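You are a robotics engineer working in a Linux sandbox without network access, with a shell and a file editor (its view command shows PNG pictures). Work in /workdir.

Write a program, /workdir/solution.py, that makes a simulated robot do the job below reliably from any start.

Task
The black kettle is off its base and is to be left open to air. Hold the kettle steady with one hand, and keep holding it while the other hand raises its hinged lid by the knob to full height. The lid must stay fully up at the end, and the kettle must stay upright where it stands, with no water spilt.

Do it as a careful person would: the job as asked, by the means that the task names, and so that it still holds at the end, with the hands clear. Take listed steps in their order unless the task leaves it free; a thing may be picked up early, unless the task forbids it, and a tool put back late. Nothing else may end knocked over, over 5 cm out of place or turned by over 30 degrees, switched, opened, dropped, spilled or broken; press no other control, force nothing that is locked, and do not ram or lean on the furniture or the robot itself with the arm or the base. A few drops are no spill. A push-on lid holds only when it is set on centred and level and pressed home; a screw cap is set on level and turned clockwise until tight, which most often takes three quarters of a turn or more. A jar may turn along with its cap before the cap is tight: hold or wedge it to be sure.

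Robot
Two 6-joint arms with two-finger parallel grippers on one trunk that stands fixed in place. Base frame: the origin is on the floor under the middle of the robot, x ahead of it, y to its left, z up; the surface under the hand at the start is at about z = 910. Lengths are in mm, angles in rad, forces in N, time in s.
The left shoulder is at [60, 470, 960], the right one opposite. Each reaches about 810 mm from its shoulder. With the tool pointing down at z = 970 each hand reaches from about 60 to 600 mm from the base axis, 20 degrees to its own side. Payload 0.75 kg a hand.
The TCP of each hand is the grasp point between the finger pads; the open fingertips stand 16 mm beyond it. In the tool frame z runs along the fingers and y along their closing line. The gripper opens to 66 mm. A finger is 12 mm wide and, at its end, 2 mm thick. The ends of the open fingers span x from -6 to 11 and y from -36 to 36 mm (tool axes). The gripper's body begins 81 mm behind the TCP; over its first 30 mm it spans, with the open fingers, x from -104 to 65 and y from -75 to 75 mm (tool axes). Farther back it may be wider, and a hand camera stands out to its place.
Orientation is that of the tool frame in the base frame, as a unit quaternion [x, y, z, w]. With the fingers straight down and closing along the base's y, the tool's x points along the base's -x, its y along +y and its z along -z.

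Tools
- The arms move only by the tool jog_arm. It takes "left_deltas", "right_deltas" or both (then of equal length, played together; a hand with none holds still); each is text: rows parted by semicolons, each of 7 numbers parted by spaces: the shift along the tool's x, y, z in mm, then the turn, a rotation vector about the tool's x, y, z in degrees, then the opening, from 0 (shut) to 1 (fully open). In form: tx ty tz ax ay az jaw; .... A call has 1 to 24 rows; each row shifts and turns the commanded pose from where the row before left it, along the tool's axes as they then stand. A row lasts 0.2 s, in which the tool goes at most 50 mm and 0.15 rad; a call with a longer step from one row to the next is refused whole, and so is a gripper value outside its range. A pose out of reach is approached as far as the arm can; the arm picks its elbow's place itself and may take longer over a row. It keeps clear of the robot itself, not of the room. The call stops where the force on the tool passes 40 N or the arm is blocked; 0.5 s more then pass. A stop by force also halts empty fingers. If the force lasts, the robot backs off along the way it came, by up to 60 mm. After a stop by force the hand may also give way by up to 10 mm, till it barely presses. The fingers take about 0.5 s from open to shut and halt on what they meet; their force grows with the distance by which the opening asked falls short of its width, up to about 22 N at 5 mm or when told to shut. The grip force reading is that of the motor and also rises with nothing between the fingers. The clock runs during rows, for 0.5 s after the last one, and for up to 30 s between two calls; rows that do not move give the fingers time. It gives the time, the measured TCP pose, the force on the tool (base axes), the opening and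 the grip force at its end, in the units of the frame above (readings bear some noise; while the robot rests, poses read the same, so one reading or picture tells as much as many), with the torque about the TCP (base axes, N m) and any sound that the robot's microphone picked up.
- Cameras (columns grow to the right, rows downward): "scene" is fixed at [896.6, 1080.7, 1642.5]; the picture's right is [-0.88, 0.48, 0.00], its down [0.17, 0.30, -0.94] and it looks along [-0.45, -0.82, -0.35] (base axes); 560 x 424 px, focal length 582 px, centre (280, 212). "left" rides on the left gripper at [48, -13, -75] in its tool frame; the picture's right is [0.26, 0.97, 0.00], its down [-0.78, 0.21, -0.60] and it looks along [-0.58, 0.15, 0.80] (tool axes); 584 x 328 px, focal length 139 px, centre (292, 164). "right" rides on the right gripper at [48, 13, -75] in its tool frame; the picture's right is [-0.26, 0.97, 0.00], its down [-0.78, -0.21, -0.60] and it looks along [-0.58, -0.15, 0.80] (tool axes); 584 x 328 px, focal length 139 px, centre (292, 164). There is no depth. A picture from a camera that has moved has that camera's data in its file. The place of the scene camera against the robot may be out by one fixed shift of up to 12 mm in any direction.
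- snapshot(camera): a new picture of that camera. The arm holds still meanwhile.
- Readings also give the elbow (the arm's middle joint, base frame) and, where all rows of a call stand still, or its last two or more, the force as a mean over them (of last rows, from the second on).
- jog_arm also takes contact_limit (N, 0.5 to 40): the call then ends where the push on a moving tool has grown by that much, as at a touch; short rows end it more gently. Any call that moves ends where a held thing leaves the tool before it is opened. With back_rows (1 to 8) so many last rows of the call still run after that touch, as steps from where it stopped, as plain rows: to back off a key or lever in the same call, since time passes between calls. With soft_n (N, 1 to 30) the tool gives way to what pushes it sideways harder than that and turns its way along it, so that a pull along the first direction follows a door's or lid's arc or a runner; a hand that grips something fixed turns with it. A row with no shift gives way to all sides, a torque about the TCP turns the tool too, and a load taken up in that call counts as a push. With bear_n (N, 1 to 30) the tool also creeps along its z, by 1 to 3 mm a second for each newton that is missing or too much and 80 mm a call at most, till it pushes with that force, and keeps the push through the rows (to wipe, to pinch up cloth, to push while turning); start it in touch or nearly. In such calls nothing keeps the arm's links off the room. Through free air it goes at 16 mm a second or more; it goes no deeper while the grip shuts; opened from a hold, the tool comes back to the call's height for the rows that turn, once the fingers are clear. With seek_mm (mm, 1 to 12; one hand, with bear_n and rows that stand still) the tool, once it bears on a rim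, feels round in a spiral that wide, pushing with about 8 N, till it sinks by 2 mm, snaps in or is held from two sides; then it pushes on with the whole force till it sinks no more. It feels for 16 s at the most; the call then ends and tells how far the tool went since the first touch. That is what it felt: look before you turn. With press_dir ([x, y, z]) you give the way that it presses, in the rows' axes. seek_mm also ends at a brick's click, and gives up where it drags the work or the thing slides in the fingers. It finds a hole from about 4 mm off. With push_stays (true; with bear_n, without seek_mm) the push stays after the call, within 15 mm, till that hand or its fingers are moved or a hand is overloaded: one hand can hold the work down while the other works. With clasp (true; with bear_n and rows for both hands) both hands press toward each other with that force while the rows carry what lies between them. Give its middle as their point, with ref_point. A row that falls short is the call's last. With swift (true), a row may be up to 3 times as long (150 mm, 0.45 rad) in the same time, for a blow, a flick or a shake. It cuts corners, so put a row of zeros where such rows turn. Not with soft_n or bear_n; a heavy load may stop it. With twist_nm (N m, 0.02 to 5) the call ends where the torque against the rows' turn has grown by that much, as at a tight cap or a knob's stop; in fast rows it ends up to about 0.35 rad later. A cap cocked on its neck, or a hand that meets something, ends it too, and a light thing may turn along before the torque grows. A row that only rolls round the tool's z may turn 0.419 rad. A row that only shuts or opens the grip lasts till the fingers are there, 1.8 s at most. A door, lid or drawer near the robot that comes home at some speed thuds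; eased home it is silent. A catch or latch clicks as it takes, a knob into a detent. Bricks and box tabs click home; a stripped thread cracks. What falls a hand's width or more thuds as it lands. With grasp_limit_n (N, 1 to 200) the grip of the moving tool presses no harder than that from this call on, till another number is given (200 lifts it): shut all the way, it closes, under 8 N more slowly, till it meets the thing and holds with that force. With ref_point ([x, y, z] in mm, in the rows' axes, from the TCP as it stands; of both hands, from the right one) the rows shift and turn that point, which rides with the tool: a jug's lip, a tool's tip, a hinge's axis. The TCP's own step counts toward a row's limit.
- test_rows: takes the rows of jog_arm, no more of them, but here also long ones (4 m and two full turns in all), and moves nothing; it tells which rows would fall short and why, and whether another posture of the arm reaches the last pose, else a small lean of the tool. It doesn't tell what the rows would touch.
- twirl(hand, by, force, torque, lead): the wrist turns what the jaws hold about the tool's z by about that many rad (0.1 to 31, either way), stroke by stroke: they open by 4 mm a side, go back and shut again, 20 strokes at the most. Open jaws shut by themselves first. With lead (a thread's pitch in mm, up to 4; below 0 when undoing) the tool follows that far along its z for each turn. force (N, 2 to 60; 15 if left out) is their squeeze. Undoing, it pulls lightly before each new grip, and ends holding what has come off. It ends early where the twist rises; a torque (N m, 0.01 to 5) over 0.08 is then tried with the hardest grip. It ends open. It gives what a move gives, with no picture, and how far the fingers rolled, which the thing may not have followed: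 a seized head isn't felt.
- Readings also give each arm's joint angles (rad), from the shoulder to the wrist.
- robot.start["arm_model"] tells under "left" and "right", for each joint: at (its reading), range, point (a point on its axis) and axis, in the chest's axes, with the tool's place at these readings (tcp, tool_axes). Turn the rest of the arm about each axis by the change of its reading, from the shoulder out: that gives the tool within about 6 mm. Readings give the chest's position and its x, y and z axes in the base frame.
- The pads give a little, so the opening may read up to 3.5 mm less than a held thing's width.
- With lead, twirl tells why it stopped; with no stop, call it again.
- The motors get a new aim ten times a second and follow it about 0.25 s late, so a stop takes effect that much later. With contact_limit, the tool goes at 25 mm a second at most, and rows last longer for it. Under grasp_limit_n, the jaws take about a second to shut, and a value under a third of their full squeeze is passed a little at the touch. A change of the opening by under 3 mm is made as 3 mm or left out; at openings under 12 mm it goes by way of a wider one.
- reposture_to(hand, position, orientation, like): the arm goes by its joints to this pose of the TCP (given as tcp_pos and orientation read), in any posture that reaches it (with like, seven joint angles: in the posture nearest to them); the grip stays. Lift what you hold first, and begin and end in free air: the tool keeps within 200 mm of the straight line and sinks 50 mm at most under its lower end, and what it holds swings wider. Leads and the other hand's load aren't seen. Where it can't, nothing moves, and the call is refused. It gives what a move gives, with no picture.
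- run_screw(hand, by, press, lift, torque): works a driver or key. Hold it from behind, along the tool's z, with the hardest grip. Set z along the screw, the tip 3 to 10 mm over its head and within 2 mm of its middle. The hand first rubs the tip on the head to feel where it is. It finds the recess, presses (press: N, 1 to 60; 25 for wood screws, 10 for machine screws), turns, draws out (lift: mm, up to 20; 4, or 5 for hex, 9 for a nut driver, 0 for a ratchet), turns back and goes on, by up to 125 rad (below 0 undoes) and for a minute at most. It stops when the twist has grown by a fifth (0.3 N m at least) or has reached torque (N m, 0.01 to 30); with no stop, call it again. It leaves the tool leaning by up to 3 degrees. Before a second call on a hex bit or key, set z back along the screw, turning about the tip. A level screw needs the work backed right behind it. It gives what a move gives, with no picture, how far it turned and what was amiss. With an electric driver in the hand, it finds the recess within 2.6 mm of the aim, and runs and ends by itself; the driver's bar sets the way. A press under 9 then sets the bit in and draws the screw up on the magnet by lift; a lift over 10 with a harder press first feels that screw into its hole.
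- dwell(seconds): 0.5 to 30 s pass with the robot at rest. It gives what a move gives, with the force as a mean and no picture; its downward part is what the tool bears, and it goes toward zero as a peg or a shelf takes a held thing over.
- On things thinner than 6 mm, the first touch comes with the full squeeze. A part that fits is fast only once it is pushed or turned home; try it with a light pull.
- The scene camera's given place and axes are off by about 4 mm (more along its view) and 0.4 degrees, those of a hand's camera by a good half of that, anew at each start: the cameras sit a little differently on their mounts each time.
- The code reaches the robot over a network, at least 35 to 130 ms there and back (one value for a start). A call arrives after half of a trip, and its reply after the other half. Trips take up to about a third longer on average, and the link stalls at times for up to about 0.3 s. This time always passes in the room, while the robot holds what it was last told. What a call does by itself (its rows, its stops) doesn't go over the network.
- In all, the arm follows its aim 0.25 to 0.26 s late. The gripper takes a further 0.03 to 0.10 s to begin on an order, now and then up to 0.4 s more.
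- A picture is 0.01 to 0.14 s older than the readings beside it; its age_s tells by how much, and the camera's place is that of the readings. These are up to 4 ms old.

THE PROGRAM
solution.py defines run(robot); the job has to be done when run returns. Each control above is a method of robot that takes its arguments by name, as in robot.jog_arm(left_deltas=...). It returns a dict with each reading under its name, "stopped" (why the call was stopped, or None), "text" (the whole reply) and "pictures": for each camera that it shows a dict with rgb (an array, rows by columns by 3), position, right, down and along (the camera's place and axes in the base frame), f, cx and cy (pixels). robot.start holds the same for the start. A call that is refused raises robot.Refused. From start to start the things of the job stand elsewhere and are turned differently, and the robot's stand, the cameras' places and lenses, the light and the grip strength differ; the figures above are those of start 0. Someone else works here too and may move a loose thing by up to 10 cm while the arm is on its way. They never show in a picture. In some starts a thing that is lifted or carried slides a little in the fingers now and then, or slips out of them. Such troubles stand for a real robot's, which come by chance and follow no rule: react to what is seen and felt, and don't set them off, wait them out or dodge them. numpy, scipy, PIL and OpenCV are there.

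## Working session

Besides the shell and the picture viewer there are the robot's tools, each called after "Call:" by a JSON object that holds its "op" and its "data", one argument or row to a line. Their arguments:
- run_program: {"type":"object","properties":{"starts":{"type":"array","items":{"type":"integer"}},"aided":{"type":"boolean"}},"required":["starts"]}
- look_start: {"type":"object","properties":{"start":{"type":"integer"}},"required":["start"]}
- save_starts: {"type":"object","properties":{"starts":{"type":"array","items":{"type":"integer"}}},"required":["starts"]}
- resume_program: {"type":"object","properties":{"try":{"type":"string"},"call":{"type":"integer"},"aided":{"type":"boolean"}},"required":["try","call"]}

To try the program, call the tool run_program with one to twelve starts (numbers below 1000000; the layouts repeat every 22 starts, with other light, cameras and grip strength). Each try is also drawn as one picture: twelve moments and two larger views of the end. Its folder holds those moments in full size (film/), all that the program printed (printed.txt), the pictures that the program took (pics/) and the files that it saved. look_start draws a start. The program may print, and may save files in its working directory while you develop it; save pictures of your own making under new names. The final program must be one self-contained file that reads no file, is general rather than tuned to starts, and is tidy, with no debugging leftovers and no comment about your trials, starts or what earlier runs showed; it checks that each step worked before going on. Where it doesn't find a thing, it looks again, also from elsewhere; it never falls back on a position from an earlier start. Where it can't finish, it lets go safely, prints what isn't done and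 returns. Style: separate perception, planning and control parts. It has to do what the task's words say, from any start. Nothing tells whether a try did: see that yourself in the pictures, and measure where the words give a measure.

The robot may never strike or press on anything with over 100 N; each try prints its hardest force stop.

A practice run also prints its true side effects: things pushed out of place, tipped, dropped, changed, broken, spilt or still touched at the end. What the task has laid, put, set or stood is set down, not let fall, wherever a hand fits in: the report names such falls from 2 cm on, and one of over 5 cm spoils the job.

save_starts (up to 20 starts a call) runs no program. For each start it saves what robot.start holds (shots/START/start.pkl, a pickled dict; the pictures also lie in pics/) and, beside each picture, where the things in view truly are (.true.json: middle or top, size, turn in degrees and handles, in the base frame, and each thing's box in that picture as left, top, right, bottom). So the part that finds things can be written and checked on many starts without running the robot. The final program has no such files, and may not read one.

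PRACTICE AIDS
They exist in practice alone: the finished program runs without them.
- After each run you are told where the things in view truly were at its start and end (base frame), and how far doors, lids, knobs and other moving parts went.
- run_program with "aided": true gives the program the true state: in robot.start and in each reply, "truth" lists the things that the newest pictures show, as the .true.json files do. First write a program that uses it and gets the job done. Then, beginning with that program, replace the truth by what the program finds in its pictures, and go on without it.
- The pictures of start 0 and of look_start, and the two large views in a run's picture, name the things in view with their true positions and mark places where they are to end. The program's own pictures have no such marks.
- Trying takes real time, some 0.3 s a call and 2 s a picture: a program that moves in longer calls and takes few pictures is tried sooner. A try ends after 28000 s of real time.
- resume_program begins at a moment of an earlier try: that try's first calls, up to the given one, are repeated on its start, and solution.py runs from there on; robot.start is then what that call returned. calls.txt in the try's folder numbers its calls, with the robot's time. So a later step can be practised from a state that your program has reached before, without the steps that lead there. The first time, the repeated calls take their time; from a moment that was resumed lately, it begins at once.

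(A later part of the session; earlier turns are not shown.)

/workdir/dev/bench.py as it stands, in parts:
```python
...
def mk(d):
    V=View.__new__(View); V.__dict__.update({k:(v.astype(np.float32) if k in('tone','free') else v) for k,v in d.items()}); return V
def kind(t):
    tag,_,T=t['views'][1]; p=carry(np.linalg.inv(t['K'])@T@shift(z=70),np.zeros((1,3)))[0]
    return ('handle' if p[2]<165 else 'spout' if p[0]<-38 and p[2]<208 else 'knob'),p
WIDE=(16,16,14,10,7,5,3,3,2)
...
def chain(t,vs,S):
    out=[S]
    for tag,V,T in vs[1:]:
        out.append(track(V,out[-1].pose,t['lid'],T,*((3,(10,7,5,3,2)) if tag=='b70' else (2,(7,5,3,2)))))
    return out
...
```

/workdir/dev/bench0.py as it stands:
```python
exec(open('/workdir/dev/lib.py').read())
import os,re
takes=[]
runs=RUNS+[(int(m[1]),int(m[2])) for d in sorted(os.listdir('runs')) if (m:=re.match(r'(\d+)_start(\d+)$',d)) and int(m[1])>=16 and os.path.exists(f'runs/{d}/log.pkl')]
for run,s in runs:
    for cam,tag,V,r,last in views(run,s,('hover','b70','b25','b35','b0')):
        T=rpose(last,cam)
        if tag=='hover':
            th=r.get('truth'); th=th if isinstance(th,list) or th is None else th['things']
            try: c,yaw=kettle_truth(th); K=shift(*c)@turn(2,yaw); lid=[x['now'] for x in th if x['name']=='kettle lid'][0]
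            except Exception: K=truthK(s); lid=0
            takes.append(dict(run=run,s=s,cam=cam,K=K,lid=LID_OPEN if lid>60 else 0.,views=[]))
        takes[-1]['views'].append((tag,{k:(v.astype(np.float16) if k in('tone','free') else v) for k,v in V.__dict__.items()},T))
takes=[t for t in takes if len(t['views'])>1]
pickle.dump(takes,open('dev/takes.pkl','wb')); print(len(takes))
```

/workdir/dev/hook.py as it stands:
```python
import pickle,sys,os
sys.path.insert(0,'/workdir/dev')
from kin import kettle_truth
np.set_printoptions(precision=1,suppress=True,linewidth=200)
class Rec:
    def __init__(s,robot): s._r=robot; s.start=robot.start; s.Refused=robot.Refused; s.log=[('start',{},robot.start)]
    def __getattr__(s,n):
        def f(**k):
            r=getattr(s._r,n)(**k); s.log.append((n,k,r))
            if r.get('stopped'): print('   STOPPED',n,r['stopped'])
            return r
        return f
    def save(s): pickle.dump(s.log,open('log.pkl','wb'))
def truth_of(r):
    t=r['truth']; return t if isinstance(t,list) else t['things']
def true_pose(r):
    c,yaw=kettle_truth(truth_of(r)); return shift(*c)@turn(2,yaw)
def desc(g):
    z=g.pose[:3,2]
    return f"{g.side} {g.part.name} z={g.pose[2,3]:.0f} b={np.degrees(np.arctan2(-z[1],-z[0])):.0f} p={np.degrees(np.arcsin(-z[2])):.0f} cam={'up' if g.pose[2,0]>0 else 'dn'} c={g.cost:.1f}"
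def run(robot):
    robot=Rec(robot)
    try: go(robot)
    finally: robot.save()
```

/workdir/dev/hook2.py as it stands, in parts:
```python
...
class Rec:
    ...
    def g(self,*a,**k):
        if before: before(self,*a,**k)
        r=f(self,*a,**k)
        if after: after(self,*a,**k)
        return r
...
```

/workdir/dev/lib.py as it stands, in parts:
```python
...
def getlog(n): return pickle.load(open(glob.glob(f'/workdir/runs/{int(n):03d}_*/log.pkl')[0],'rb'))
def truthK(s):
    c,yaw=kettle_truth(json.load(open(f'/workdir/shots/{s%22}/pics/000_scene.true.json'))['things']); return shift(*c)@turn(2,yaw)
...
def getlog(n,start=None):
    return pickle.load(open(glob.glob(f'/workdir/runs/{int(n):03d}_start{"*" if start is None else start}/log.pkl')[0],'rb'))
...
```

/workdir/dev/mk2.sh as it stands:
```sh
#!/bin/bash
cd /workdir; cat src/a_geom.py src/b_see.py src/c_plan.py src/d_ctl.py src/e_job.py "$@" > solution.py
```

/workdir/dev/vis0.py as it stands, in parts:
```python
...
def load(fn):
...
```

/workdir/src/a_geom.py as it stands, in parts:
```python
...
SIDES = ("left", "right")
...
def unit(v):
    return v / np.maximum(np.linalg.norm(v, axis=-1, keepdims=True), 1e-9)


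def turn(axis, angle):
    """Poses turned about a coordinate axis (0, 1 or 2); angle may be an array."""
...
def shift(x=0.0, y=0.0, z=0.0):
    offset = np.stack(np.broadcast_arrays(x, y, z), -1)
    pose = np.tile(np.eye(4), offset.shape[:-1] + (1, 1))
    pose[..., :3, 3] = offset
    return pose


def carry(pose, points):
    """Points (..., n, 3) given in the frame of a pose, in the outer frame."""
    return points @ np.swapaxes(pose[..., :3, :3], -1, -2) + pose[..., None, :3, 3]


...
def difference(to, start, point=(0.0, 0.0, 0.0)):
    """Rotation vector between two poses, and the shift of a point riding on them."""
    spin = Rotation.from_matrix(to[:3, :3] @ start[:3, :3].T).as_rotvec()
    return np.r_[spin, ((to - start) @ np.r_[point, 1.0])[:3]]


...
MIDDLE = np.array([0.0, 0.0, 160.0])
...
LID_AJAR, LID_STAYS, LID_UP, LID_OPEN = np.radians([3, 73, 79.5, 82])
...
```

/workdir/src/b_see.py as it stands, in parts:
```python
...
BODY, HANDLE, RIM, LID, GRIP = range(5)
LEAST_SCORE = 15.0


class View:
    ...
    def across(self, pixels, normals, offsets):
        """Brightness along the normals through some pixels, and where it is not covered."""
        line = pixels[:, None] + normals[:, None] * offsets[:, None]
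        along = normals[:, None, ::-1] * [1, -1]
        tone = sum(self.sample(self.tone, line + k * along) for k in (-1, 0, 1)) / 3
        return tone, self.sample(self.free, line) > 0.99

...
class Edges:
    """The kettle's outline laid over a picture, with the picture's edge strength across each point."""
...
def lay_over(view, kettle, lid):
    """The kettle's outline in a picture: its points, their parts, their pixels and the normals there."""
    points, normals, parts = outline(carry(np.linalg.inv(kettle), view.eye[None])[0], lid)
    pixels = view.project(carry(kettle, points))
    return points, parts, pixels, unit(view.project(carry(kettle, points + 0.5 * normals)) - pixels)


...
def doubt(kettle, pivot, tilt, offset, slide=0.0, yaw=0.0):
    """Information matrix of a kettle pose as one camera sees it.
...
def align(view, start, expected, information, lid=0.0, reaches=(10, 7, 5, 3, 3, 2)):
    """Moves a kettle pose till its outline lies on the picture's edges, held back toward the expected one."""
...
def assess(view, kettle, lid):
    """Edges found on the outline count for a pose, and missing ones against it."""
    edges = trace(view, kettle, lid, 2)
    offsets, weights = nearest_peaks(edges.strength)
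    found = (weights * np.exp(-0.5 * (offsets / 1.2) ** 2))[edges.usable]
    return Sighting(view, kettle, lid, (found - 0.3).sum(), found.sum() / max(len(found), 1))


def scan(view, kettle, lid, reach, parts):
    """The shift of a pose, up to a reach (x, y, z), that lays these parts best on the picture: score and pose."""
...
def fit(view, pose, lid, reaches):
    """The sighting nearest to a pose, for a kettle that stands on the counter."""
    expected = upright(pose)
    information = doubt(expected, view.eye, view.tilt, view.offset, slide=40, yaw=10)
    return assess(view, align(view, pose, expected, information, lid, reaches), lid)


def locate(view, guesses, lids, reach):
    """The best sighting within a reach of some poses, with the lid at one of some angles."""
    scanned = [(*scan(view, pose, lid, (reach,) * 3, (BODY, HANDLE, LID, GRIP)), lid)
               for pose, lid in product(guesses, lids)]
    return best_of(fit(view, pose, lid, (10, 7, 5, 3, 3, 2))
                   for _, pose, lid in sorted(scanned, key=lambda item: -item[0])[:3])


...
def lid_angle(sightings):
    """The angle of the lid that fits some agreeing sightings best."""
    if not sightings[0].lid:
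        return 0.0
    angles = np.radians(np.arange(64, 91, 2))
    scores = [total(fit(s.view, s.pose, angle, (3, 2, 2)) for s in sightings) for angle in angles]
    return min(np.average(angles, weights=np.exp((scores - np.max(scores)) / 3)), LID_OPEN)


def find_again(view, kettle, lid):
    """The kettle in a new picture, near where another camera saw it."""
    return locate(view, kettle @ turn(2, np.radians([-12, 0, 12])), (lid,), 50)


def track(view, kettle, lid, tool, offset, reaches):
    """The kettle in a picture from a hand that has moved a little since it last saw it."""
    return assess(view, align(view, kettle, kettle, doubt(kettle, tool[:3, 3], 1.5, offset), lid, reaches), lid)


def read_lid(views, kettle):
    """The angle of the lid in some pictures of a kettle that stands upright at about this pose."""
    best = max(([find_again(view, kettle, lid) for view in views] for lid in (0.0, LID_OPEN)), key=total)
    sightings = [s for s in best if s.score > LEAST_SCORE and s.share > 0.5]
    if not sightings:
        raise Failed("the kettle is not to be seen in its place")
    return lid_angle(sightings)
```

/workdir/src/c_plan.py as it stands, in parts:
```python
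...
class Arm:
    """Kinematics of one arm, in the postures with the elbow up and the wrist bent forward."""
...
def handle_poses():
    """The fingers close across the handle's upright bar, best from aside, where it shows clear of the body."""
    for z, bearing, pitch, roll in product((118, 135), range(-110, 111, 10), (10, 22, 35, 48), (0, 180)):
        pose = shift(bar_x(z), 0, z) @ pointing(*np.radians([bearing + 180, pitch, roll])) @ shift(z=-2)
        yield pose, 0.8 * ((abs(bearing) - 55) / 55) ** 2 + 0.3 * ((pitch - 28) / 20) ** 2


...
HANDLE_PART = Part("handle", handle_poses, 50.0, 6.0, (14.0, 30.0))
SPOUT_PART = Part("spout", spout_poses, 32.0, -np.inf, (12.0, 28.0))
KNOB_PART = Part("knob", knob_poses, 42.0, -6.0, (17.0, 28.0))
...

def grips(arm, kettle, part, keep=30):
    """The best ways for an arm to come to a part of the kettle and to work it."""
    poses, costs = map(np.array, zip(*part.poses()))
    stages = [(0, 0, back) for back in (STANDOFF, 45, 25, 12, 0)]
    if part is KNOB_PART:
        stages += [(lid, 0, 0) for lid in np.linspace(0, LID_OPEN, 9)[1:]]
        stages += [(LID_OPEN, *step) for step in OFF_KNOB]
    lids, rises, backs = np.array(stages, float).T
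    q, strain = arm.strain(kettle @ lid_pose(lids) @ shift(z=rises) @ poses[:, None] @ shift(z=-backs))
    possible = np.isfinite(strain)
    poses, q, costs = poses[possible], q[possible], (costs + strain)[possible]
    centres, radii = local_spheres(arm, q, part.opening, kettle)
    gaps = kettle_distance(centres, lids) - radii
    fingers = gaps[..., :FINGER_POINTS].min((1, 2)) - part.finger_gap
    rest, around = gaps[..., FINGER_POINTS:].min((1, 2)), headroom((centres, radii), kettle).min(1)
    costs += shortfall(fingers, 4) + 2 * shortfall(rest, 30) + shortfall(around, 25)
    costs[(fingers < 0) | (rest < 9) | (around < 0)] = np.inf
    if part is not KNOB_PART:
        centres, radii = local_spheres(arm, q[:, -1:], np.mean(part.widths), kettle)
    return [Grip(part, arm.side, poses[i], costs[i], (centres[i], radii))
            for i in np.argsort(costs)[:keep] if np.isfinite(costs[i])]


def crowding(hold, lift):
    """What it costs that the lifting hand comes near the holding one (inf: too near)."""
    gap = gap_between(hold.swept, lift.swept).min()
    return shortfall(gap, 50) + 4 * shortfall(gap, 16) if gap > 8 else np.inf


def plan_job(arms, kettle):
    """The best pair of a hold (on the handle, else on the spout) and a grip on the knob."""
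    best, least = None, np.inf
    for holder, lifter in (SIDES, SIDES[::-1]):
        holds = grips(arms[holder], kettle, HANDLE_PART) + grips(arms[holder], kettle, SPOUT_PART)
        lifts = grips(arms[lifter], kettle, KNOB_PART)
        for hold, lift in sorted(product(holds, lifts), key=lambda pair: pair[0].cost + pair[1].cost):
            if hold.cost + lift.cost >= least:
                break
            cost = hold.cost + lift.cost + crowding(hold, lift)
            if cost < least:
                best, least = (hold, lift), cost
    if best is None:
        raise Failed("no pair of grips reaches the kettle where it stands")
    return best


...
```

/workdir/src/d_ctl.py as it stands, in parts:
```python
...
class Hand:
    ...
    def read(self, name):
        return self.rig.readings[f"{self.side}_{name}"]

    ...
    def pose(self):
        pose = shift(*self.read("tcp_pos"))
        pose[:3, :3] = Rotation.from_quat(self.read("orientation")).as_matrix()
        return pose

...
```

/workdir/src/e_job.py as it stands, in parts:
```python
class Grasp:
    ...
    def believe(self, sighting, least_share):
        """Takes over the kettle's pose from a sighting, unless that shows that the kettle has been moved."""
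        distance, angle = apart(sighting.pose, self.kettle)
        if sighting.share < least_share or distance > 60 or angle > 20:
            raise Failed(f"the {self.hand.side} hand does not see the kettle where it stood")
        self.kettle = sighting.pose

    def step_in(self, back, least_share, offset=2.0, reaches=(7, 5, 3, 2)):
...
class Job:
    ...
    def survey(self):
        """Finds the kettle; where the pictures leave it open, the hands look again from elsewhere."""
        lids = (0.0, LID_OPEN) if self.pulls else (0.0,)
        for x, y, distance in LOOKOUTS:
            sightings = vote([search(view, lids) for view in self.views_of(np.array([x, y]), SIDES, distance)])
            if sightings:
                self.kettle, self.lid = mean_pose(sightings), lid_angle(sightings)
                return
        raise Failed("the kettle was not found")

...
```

View /workdir/dev/m.png

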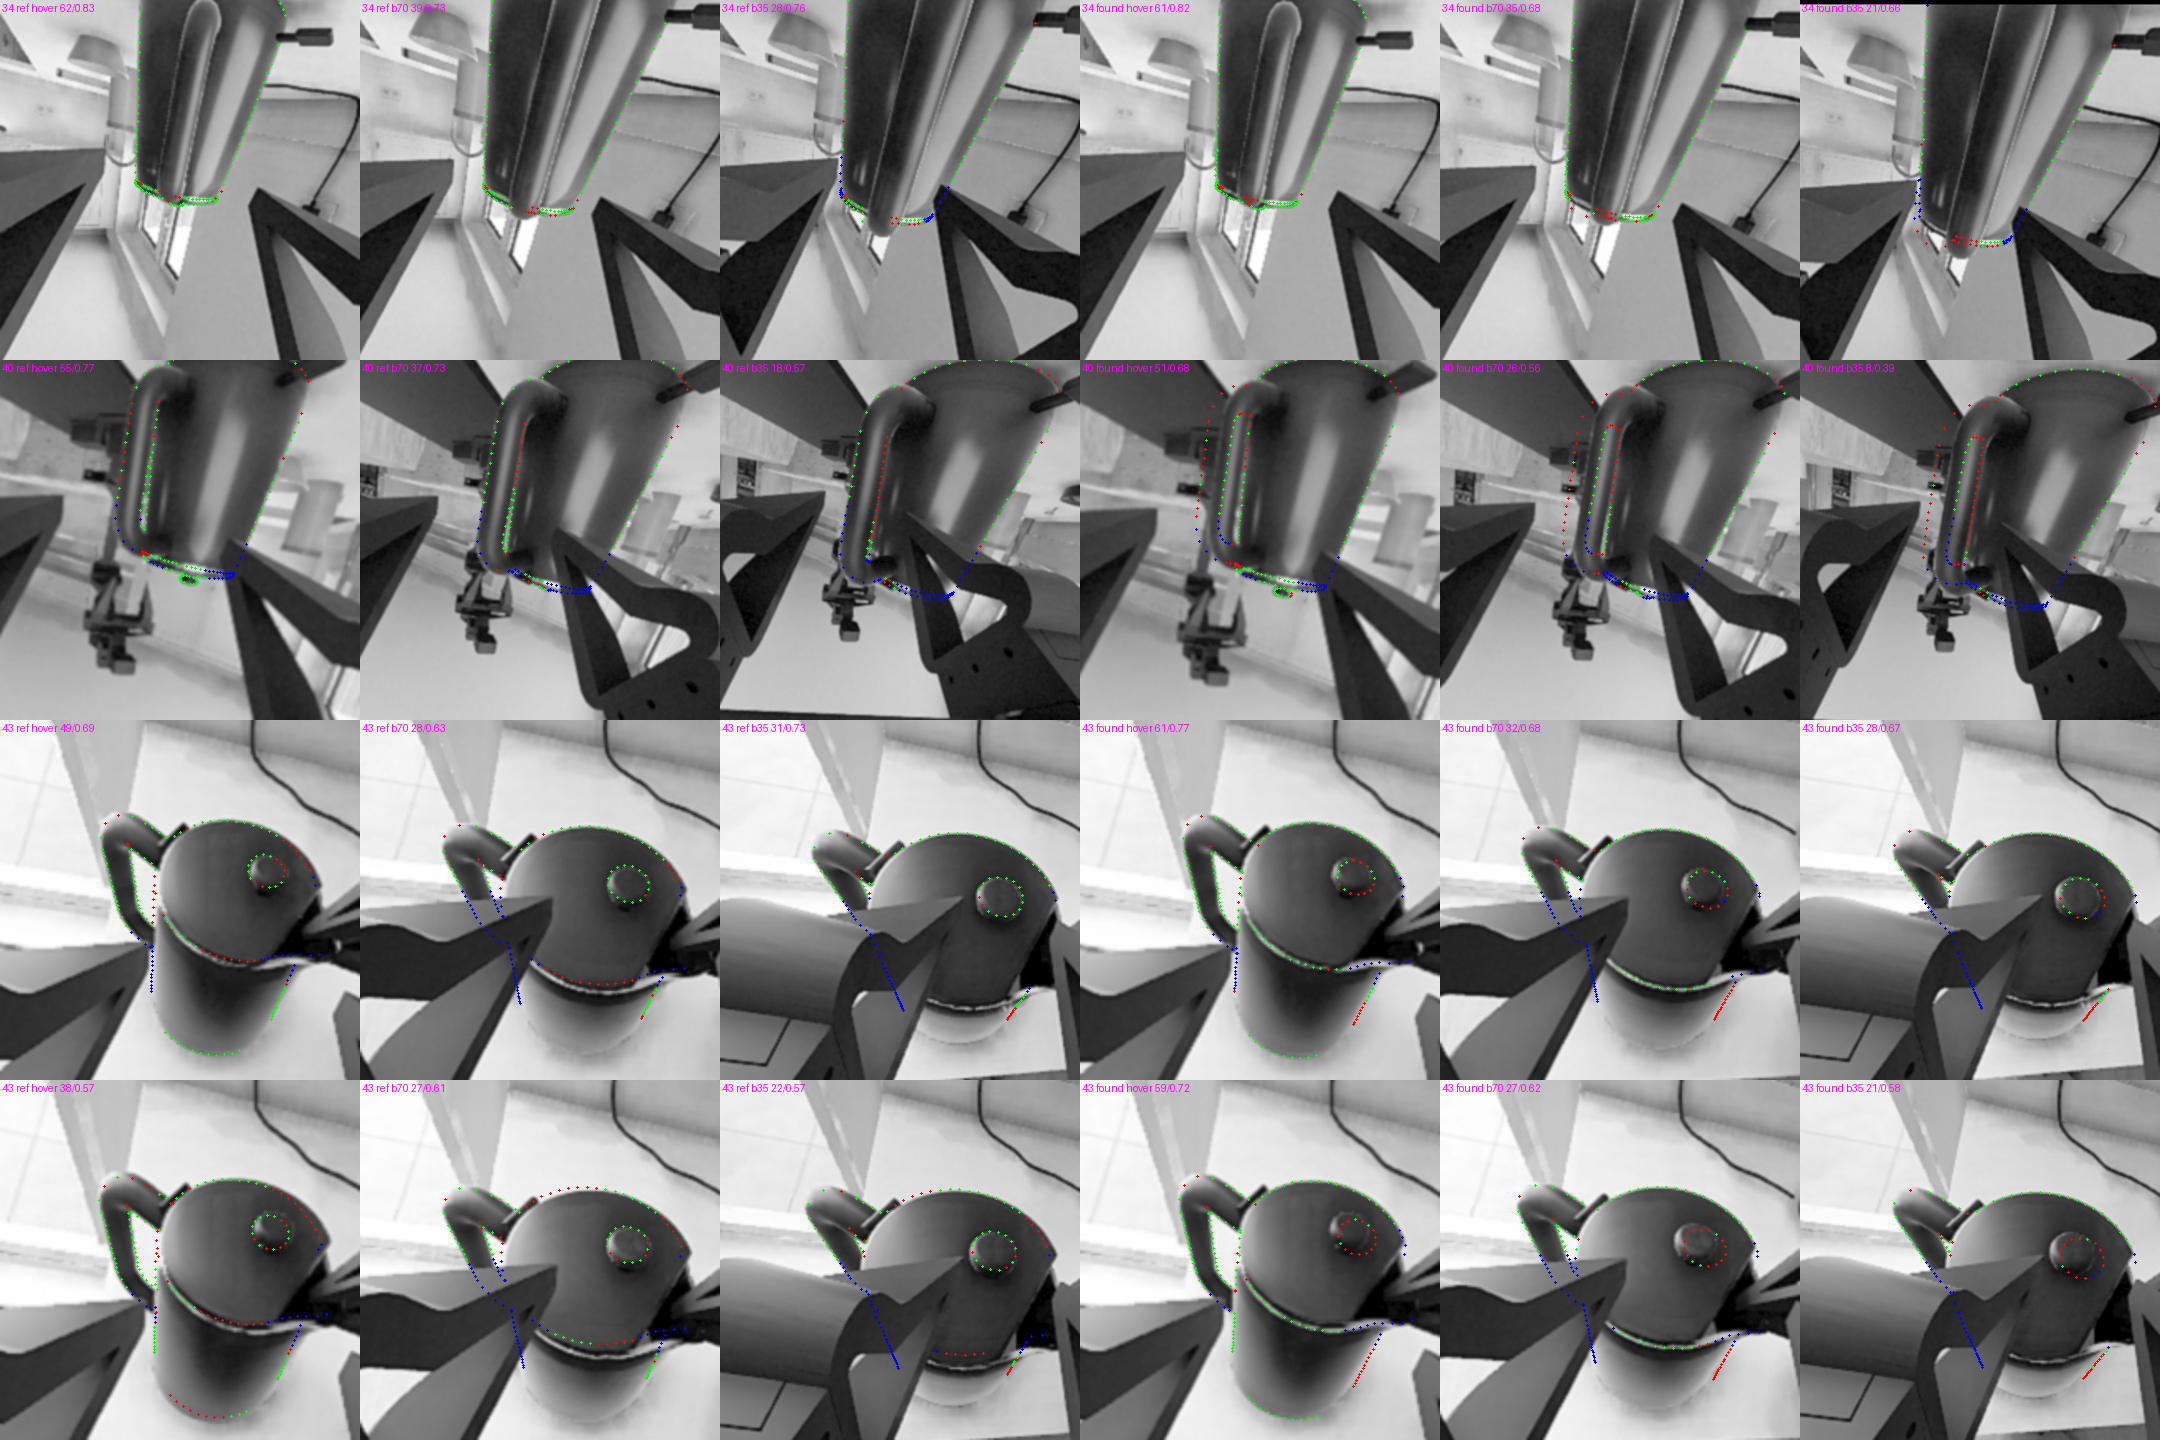

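```bash
cd /workdir && sed -i "s/lid=LID_OPEN if lid>60 else 0.,/lid=LID_OPEN if lid>60 else LID_AJAR if lid>2 else 0.,/" dev/bench0.py && python dev/bench0.py && cat > dev/b3.py <<'E'
exec(open('/workdir/dev/bench.py').read())
trace0=trace
def trace_sharp(view, kettle, lid, reach):
    points, parts, pixels, normals = lay_over(view, kettle, lid)
    offsets = np.arange(-reach - 3, reach + 3.1, 0.5)
    tone, free = view.across(pixels, normals, offsets)
    step = tone[:, 8:-4] - tone[:, 4:-8]
    inner, outer = tone[:, :-12], tone[:, 12:]
    sharp=np.clip((abs(step)/np.maximum(abs(outer-inner),1e-3)-0.33)/0.12,0.15,1)
    strength = np.maximum(step, -0.3 * step)*np.where((parts==BODY)[:,None],sharp,1)
    strength[parts == GRIP] = 1.5 * abs(step[parts == GRIP])
    ridge = tone[:, 6:-6] - 0.5 * np.maximum(inner, outer) - 0.25 * (inner + outer)
    strength[parts == RIM] = np.maximum(ridge[parts == RIM], 0)
    strength *= free[:, 3:-9] & free[:, 9:-3]
    usable = free[:, abs(offsets) <= 2].all(1)
    return Edges(points, parts, pixels, normals, strength, usable)
def A(t,vs,G): return chain(t,vs,find_again(vs[0][1],G,t['lid']))
def find2(view,kettle,lid,w=1.0):
    information=doubt(kettle,view.eye,view.tilt,view.offset,slide=12,yaw=5)
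    def merit(s):
        d=difference(s.pose,kettle,MIDDLE); return s.score-min(w*d@information@d,12)
    def refit(pose,reaches=(10,7,5,3,3,2)): return fit(view,pose,lid,reaches)
    turns=turn(2,np.radians([-12,-6,0,6,12]))
    found=[refit(scan(view,pose,lid,(r,)*3,(BODY,HANDLE,LID,GRIP))[1]) for pose,r in zip(kettle@turns,(50,20,50,20,50))]
    found.append(assess(view,align(view,kettle,kettle,information,lid,WIDE),lid))
    best=max(found,key=merit)
    ray=unit(carry(best.pose,MIDDLE[None])[0]-view.eye)
    found+=[refit(pose,(7,5,3,2)) for pose in [*(best.pose@turn(2,np.radians([-8,8]))),shift(*12*ray)@best.pose,shift(*-12*ray)@best.pose]]
    return max(found,key=merit)
def D(t,vs,G): return chain(t,vs,find2(vs[0][1],G,t['lid']))
name=sys.argv[1]; res=[]; rng=np.random.default_rng(0); t0=time.time()
for t in takes:
    vs=[(tag,mk(d),T) for tag,d,T in t['views'][:3]]; row=[]
    for i in range(4):
        G=shift(*rng.normal(0,8,2))@t['K']@turn(2,np.radians(rng.normal(0,4)))
        if name.endswith('s'): trace=trace_sharp
        C=globals()[name[0]](t,vs,G); trace=trace0
        row.append(dict(pose=[c.pose for c in C],share=[c.share for c in C],total=sum(assess(c.view,c.pose,c.lid).score for c in C)))
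    res.append(row)
pickle.dump(res,open(f'/tmp/res_{name}.pkl','wb')); print(name,(time.time()-t0)/len(takes)/4)
E
cat > dev/b4.py <<'E'
exec(open('/workdir/dev/bench.py').read())
names=sys.argv[1:]; R={n:pickle.load(open(f'/tmp/res_{n}.pkl','rb')) for n in names}; stat={n:[] for n in names}
for i,t in enumerate(takes):
    k,p=kind(t); best=max((c for n in names for c in R[n][i]),key=lambda c:c['total']); line=[]; flag=False
    for n in names:
        row=[]
        for c in R[n][i]:
            e=np.linalg.norm(difference(c['pose'][-1],best['pose'][-1],p)[3:]); al=any(s<l for s,l in zip(c['share'],(0.5,0.45,0.36)))
            stat[n].append((e,al)); row.append(f"{e:.0f}{'!'*al}"); flag|=al or e>4.5
        line.append(n+': '+' '.join(row))
    if flag: print(t['run'],t['s'],t['cam'],k,' | '.join(line))
for n in names:
    a=np.array(stat[n]); print(n,'alarms',a[:,1].sum(),'silent>4.5',((a[:,0]>4.5)&(a[:,1]==0)).sum(),'>10',((a[:,0]>10)&(a[:,1]==0)).sum())
E
export OMP_NUM_THREADS=1 OPENBLAS_NUM_THREADS=1; (for n in A Ds; do python dev/b3.py $n; done & for n in D As; do python dev/b3.py $n; done; wait); python dev/b4.py A As D Ds
```

```text
60
A 0.2800390124320984
D 0.4215850204229355
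As 0.24932095309098562
Ds 0.41607149243354796
14 25 right handle A: 33 31! 22 32 | As: 33 31! 28 32 | D: 0 31! 9 28 | Ds: 0 33 9 1
14 27 right handle A: 5 4 4 4 | As: 5 4 1 4 | D: 0 4 4 2 | Ds: 0 4 0 2
14 28 right handle A: 63! 0! 1! 0! | As: 63! 0! 0! 0! | D: 41! 0! 0! 0! | Ds: 37! 0! 0! 0!
15 33 right spout A: 0 0 0 0 | As: 0 0 0 0 | D: 0 5 5 0 | Ds: 0 0 5 0
15 34 left handle A: 8 0 23 1 | As: 7 0 23 1 | D: 0 7 4 7 | Ds: 3 7 4 10
16 40 left handle A: 0 21 0 0 | As: 0 21 0 0 | D: 0 0 0 0 | Ds: 0 0 0 0
17 42 right knob A: 2 5 5 0 | As: 3 5 5 1 | D: 3 3 3 3 | Ds: 3 6 3 3
17 47 left handle A: 24! 23! 23! 23! | As: 24! 24! 23! 23! | D: 24! 0 23! 23! | Ds: 24! 0 23! 24!
17 47 left handle A: 24! 24! 24! 25! | As: 24! 25! 25! 25! | D: 23! 3 25! 25! | Ds: 0 0 0 1
17 50 left handle A: 0 54! 0 0 | As: 0 54! 0 0 | D: 0 0 0 0 | Ds: 0 0 0 0
A alarms 14.0 silent>4.5 9 >10 5
As alarms 14.0 silent>4.5 9 >10 5
D alarms 11.0 silent>4.5 6 >10 1
Ds alarms 7.0 silent>4.5 6 >10 2
```

```bash
cd /workdir && python - <<'E'
p='src/b_see.py'; s=open(p).read()
old=s[s.index('def find_again('):s.index('def track(')]
new='''def find_again(view, kettle, lid):
    """The kettle in a new picture, near where another camera saw it; a lid that was ajar may have shut."""
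    information = doubt(kettle, view.eye, view.tilt, view.offset, slide=12, yaw=5)

    def merit(sighting):
        change = difference(sighting.pose, kettle, MIDDLE)
        return sighting.score - min(change @ information @ change, 12)

    starts = [scan(view, kettle @ turn(2, np.radians(yaw)), lid, (reach,) * 3, OUTER_PARTS)[1]
              for yaw, reach in ((-12, 50), (-6, 20), (0, 50), (6, 20), (12, 50))]
    starts.append(align(view, kettle, kettle, information, lid, (16, 16, 14)))
    best = max((fit(view, pose, lid, (10, 7, 5, 3, 3, 2)) for pose in starts), key=merit)
    ray = unit(carry(best.pose, MIDDLE[None])[0] - view.eye)
    starts = [best.pose, shift(*12 * ray) @ best.pose, shift(*-12 * ray) @ best.pose,
              *best.pose @ turn(2, np.radians([-8, 8]))]
    lids = (lid, 0.0) if lid == LID_AJAR else (lid,)
    return max([best] + [fit(view, pose, angle, (7, 5, 3, 2)) for pose, angle in product(starts, lids)], key=merit)


'''
s=s.replace(old,new).replace("(reach,) * 3, (BODY, HANDLE, LID, GRIP)), lid)","(reach,) * 3, OUTER_PARTS), lid)").replace("LEAST_SCORE = 15.0\n","OUTER_PARTS = (BODY, HANDLE, LID, GRIP)\nLEAST_SCORE = 15.0\n")
s=s.replace('''    """The angle of the lid that fits some agreeing sightings best."""
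    if not sightings[0].lid:
        return 0.0
''','''    """The angle of the lid that fits some agreeing sightings best."""
    if sightings[0].lid < LID_STAYS:
        return sightings[0].lid
''')
s=s.replace("for lid in (0.0, LID_OPEN)), key=total)","for lid in (LID_AJAR, LID_OPEN)), key=total)").replace("    return lid_angle(sightings)\n","    return lid_angle(sightings) if sightings[0].lid == LID_OPEN else LID_AJAR\n")
open(p,'w').write(s)
p='src/c_plan.py'; s=open(p).read()
s=s.replace("0.3 * ((pitch - 28) / 20) ** 2\n","0.3 * ((pitch - 28) / 20) ** 2 + roll / 120\n")
open(p,'w').write(s)
p='src/e_job.py'; s=open(p).read()
s=s.replace("self.kettle = sighting.pose\n","self.kettle, self.lid = sighting.pose, sighting.lid\n").replace("lids = (0.0, LID_OPEN) if self.pulls else (0.0,)","lids = (LID_AJAR, LID_OPEN) if self.pulls else (0.0,)")
open(p,'w').write(s)
E
cat > dev/t23.py <<'E'
exec(open('/workdir/dev/lib.py').read())
exec(open('/workdir/dev/hook.py').read())
st=pickle.load(open('/workdir/shots/0/start.pkl','rb')); arms={s:Arm(st,s) for s in SIDES}
K=truthK(21); h,l=plan_job(arms,K); print(desc(h),desc(l))
for dy in (-12,-8,-4,0,4,8,12):
    E=K@turn(2,np.radians(dy)); gs=grips(arms[l.side],E,KNOB_PART,keep=1000)
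    ok=[(g.cost+crowding(h,g),i,g) for i,g in enumerate(gs) if np.isfinite(crowding(h,g))]; ok.sort(key=lambda x:x[0])
    print(dy,len(gs),len(ok),[(round(c,1),i,desc(g)[16:32]) for c,i,g in ok[:4]])
E
python dev/t23.py
```

```text
right spout z=192 b=-180 p=48 cam=dn c=2.2 left knob z=219 b=60 p=26 cam=up c=0.3
-12 152 72 [(np.float64(0.5), 2, 'b=65 p=26 cam=up'), (np.float64(0.6), 1, 'b=65 p=20 cam=up'), (np.float64(0.7), 9, 'b=60 p=20 cam=up'), (np.float64(0.7), 7, 'b=70 p=26 cam=up')]
-8 153 64 [(np.float64(0.6), 5, 'b=65 p=26 cam=up'), (np.float64(0.7), 11, 'b=60 p=20 cam=up'), (np.float64(0.7), 13, 'b=65 p=20 cam=up'), (np.float64(0.7), 12, 'b=60 p=26 cam=up')]
-4 153 58 [(np.float64(0.7), 18, 'b=65 p=26 cam=up'), (np.float64(0.7), 16, 'b=60 p=26 cam=up'), (np.float64(0.7), 22, 'b=60 p=20 cam=up'), (np.float64(0.8), 25, 'b=65 p=33 cam=up')]
0 152 52 [(np.float64(0.8), 20, 'b=60 p=26 cam=up'), (np.float64(0.8), 27, 'b=65 p=33 cam=up'), (np.float64(0.8), 30, 'b=65 p=26 cam=up'), (np.float64(0.9), 29, 'b=60 p=33 cam=up')]
4 145 46 [(np.float64(0.9), 27, 'b=60 p=33 cam=up'), (np.float64(1.0), 34, 'b=60 p=26 cam=up'), (np.float64(1.0), 37, 'b=65 p=33 cam=up'), (np.float64(1.0), 43, 'b=65 p=26 cam=up')]
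8 132 41 [(np.float64(1.0), 31, 'b=60 p=33 cam=up'), (np.float64(1.2), 38, 'b=60 p=26 cam=up'), (np.float64(1.2), 40, 'b=60 p=33 cam=dn'), (np.float64(1.2), 47, 'b=65 p=40 cam=dn')]
12 113 33 [(np.float64(1.2), 32, 'b=60 p=40 cam=dn'), (np.float64(1.3), 34, 'b=65 p=40 cam=dn'), (np.float64(1.3), 33, 'b=60 p=33 cam=dn'), (np.float64(1.3), 38, 'b=70 p=40 cam=dn')]
```

```bash
cd /workdir && python - <<'E'
p='src/c_plan.py'; s=open(p).read()
s=s.replace('''def grips(arm, kettle, part, keep=30):
    """The best ways for an arm to come to a part of the kettle and to work it."""''','''def grips(arm, kettle, part):
    """The ways for an arm to come to a part of the kettle and to work it, best first."""''').replace("np.argsort(costs)[:keep] if","np.argsort(costs) if")
s=s.replace("holds = grips(arms[holder], kettle, HANDLE_PART) + grips(arms[holder], kettle, SPOUT_PART)","holds = grips(arms[holder], kettle, HANDLE_PART)[:40] + grips(arms[holder], kettle, SPOUT_PART)[:20]")
open(p,'w').write(s)
E
python dev/t6.py
cat > dev/tl.py <<'E'
exec(open('/workdir/dev/lib.py').read())
for a in sys.argv[1:]:
    run,s=map(int,a.split(':')); log=getlog(run,s); out=[]; last=0; prev=None; n0=0
    for i,(n,k,r) in enumerate(log):
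        T=r.get('truth'); 
        if not T or n!='jog_arm': continue
        T=T if isinstance(T,list) else T['things']
        kk=[x for x in T if x['name']=='kettle']; ll=[x for x in T if x['name']=='kettle lid']
        if not ll: continue
        side=[x for x in SIDES if x+'_deltas' in k][0]
        if abs(ll[0]['now']-last)>0.25 or (n0>0): 
            out.append(f"{i}:{ll[0]['now']:.1f}/w{r[side+'_gripper_width']:.0f}/t{kk[0]['tilt'] if kk else -1:.0f}")
        n0=4 if abs(ll[0]['now']-last)>0.25 else n0-1
        last=ll[0]['now']
    print(s,*out)
E
python dev/tl.py 17:43 17:51 17:56 16:36 17:42
```

```text
0 left spout z=192 b=-180 p=48 cam=dn c=2.2 sp=112 | right knob z=219 b=-60 p=26 cam=up c=0.6 sp=86 gap 14 t=0.39
1 right spout z=192 b=-180 p=48 cam=dn c=2.2 sp=60 | left knob z=218 b=65 p=14 cam=up c=0.9 sp=42 gap 15 t=0.16
2 left spout z=190 b=-167 p=39 cam=dn c=2.8 sp=42 | right knob z=218 b=-85 p=14 cam=up c=0.2 sp=78 gap 13 t=0.22
3 left handle z=119 b=-50 p=22 cam=dn c=0.0 sp=98 | right knob z=218 b=80 p=20 cam=up c=0.0 sp=70 gap 54 t=0.25
4 left handle z=119 b=-50 p=22 cam=dn c=0.0 sp=247 | right knob z=218 b=65 p=20 cam=up c=0.1 sp=55 gap 46 t=0.21
5 right handle z=135 b=-100 p=10 cam=dn c=1.3 sp=54 | left knob z=218 b=65 p=14 cam=up c=0.3 sp=58 gap 42 t=0.16
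6 left handle z=119 b=-60 p=22 cam=dn c=0.0 sp=74 | right knob z=218 b=80 p=20 cam=up c=0.0 sp=105 gap 51 t=0.23
7 right spout z=192 b=-180 p=48 cam=dn c=2.2 sp=183 | left knob z=218 b=75 p=9 cam=up c=4.3 sp=17 gap 12 t=0.16
8 right handle z=119 b=50 p=22 cam=dn c=0.0 sp=83 | left knob z=218 b=-60 p=20 cam=up c=0.1 sp=55 gap 42 t=0.25
9 right spout z=190 b=-167 p=39 cam=dn c=2.9 sp=39 | left knob z=218 b=65 p=20 cam=up c=0.0 sp=59 gap 16 t=0.17
10 right spout z=192 b=-180 p=48 cam=dn c=2.2 sp=95 | left knob z=218 b=65 p=20 cam=up c=0.0 sp=49 gap 15 t=0.20
11 right spout z=192 b=-180 p=48 cam=dn c=2.2 sp=111 | left knob z=218 b=65 p=20 cam=up c=0.0 sp=69 gap 15 t=0.25
12 left handle z=136 b=-50 p=22 cam=dn c=0.0 sp=89 | right knob z=218 b=70 p=14 cam=up c=0.2 sp=52 gap 50 t=0.18
13 left handle z=119 b=-50 p=22 cam=dn c=0.0 sp=109 | right knob z=218 b=70 p=20 cam=up c=0.0 sp=110 gap 49 t=0.22
14 right handle z=119 b=40 p=22 cam=dn c=0.1 sp=103 | left knob z=218 b=-60 p=14 cam=up c=0.7 sp=39 gap 42 t=0.20
15 right spout z=192 b=-180 p=48 cam=dn c=2.2 sp=80 | left knob z=218 b=65 p=20 cam=up c=0.0 sp=77 gap 15 t=0.25
16 right spout z=192 b=-180 p=48 cam=dn c=2.2 sp=104 | left knob z=219 b=65 p=26 cam=up c=0.2 sp=126 gap 15 t=0.56
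17 right handle z=119 b=50 p=22 cam=dn c=0.0 sp=119 | left knob z=218 b=-75 p=9 cam=up c=0.6 sp=60 gap 55 t=0.30
18 left handle z=119 b=-50 p=22 cam=dn c=0.0 sp=84 | right knob z=218 b=70 p=20 cam=up c=0.0 sp=112 gap 49 t=0.21
19 right spout z=192 b=-180 p=48 cam=dn c=2.2 sp=115 | left knob z=218 b=65 p=20 cam=up c=0.0 sp=75 gap 15 t=0.24
20 left spout z=190 b=-180 p=40 cam=dn c=2.5 sp=54 | right knob z=219 b=-60 p=26 cam=up c=0.2 sp=103 gap 15 t=0.31
21 right spout z=192 b=-180 p=48 cam=dn c=2.2 sp=65 | left knob z=219 b=60 p=26 cam=up c=0.3 sp=126 gap 14 t=0.53
43 85:14.7/w20/t1 86:27.6/w20/t1 87:38.8/w20/t1 88:49.0/w20/t1 89:58.6/w20/t1 90:63.5/w20/t1 91:67.2/w20/t1 92:69.8/w20/t1 93:72.6/w20/t1 94:72.4/w20/t1 95:2.9/w42/t1 96:2.9/w42/t1 97:2.9/w42/t0 98:2.9/w42/t0 99:2.9/w66/t0 116:2.4/w22/t1 117:2.4/w22/t1 118:7.9/w22/t1 119:14.3/w21/t1 120:20.5/w21/t0 121:31.6/w21/t0 122:43.7/w21/t0 123:54.4/w21/t1 124:63.7/w21/t1 125:72.5/w21/t1 126:77.1/w21/t1 127:81.3/w21/t1 128:82.0/w21/t1 129:82.0/w20/t1 130:82.0/w20/t1 131:82.0/w20/t1 132:82.0/w42/t1
51 34:5.2/w22/t0 35:13.4/w22/t0 36:21.1/w21/t0 37:34.9/w21/t0 38:46.3/w21/t0 39:58.0/w21/t0 40:68.1/w21/t0 41:76.9/w21/t0 42:82.0/w21/t0 43:82.0/w20/t0 44:82.0/w20/t0 45:82.0/w20/t0 46:81.5/w20/t0 47:81.9/w42/t0 48:81.9/w42/t0 49:81.9/w42/t0 50:81.9/w42/t0 51:81.9/w66/t0
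56 35:6.2/w22/t0 36:12.2/w22/t0 37:19.9/w22/t0 38:32.4/w22/t0 39:45.3/w22/t1 40:56.2/w22/t1 41:66.2/w22/t1 42:75.3/w22/t2 43:80.4/w22/t2 44:82.0/w22/t2 45:82.0/w22/t2 46:82.0/w22/t2 47:82.0/w22/t1 48:82.0/w42/t0
36 33:5.4/w20/t0 34:11.5/w20/t0 35:19.9/w20/t0 36:32.4/w20/t0 37:45.8/w20/t0 38:57.5/w20/t0 39:67.4/w20/t0 40:77.2/w20/t0 41:82.0/w20/t0 42:82.0/w20/t1 43:82.0/w20/t3 44:82.0/w20/t4 45:82.0/w20/t4
42 37:7.5/w20/t1 38:15.9/w20/t1 39:29.6/w20/t1 40:42.8/w20/t1 41:53.5/w20/t1 42:63.5/w20/t1 43:72.3/w20/t1 44:77.3/w20/t2 45:80.8/w20/t2 46:82.0/w20/t2 47:82.0/w20/t2 48:82.0/w20/t2 49:81.9/w42/t1 50:81.9/w42/t1
```

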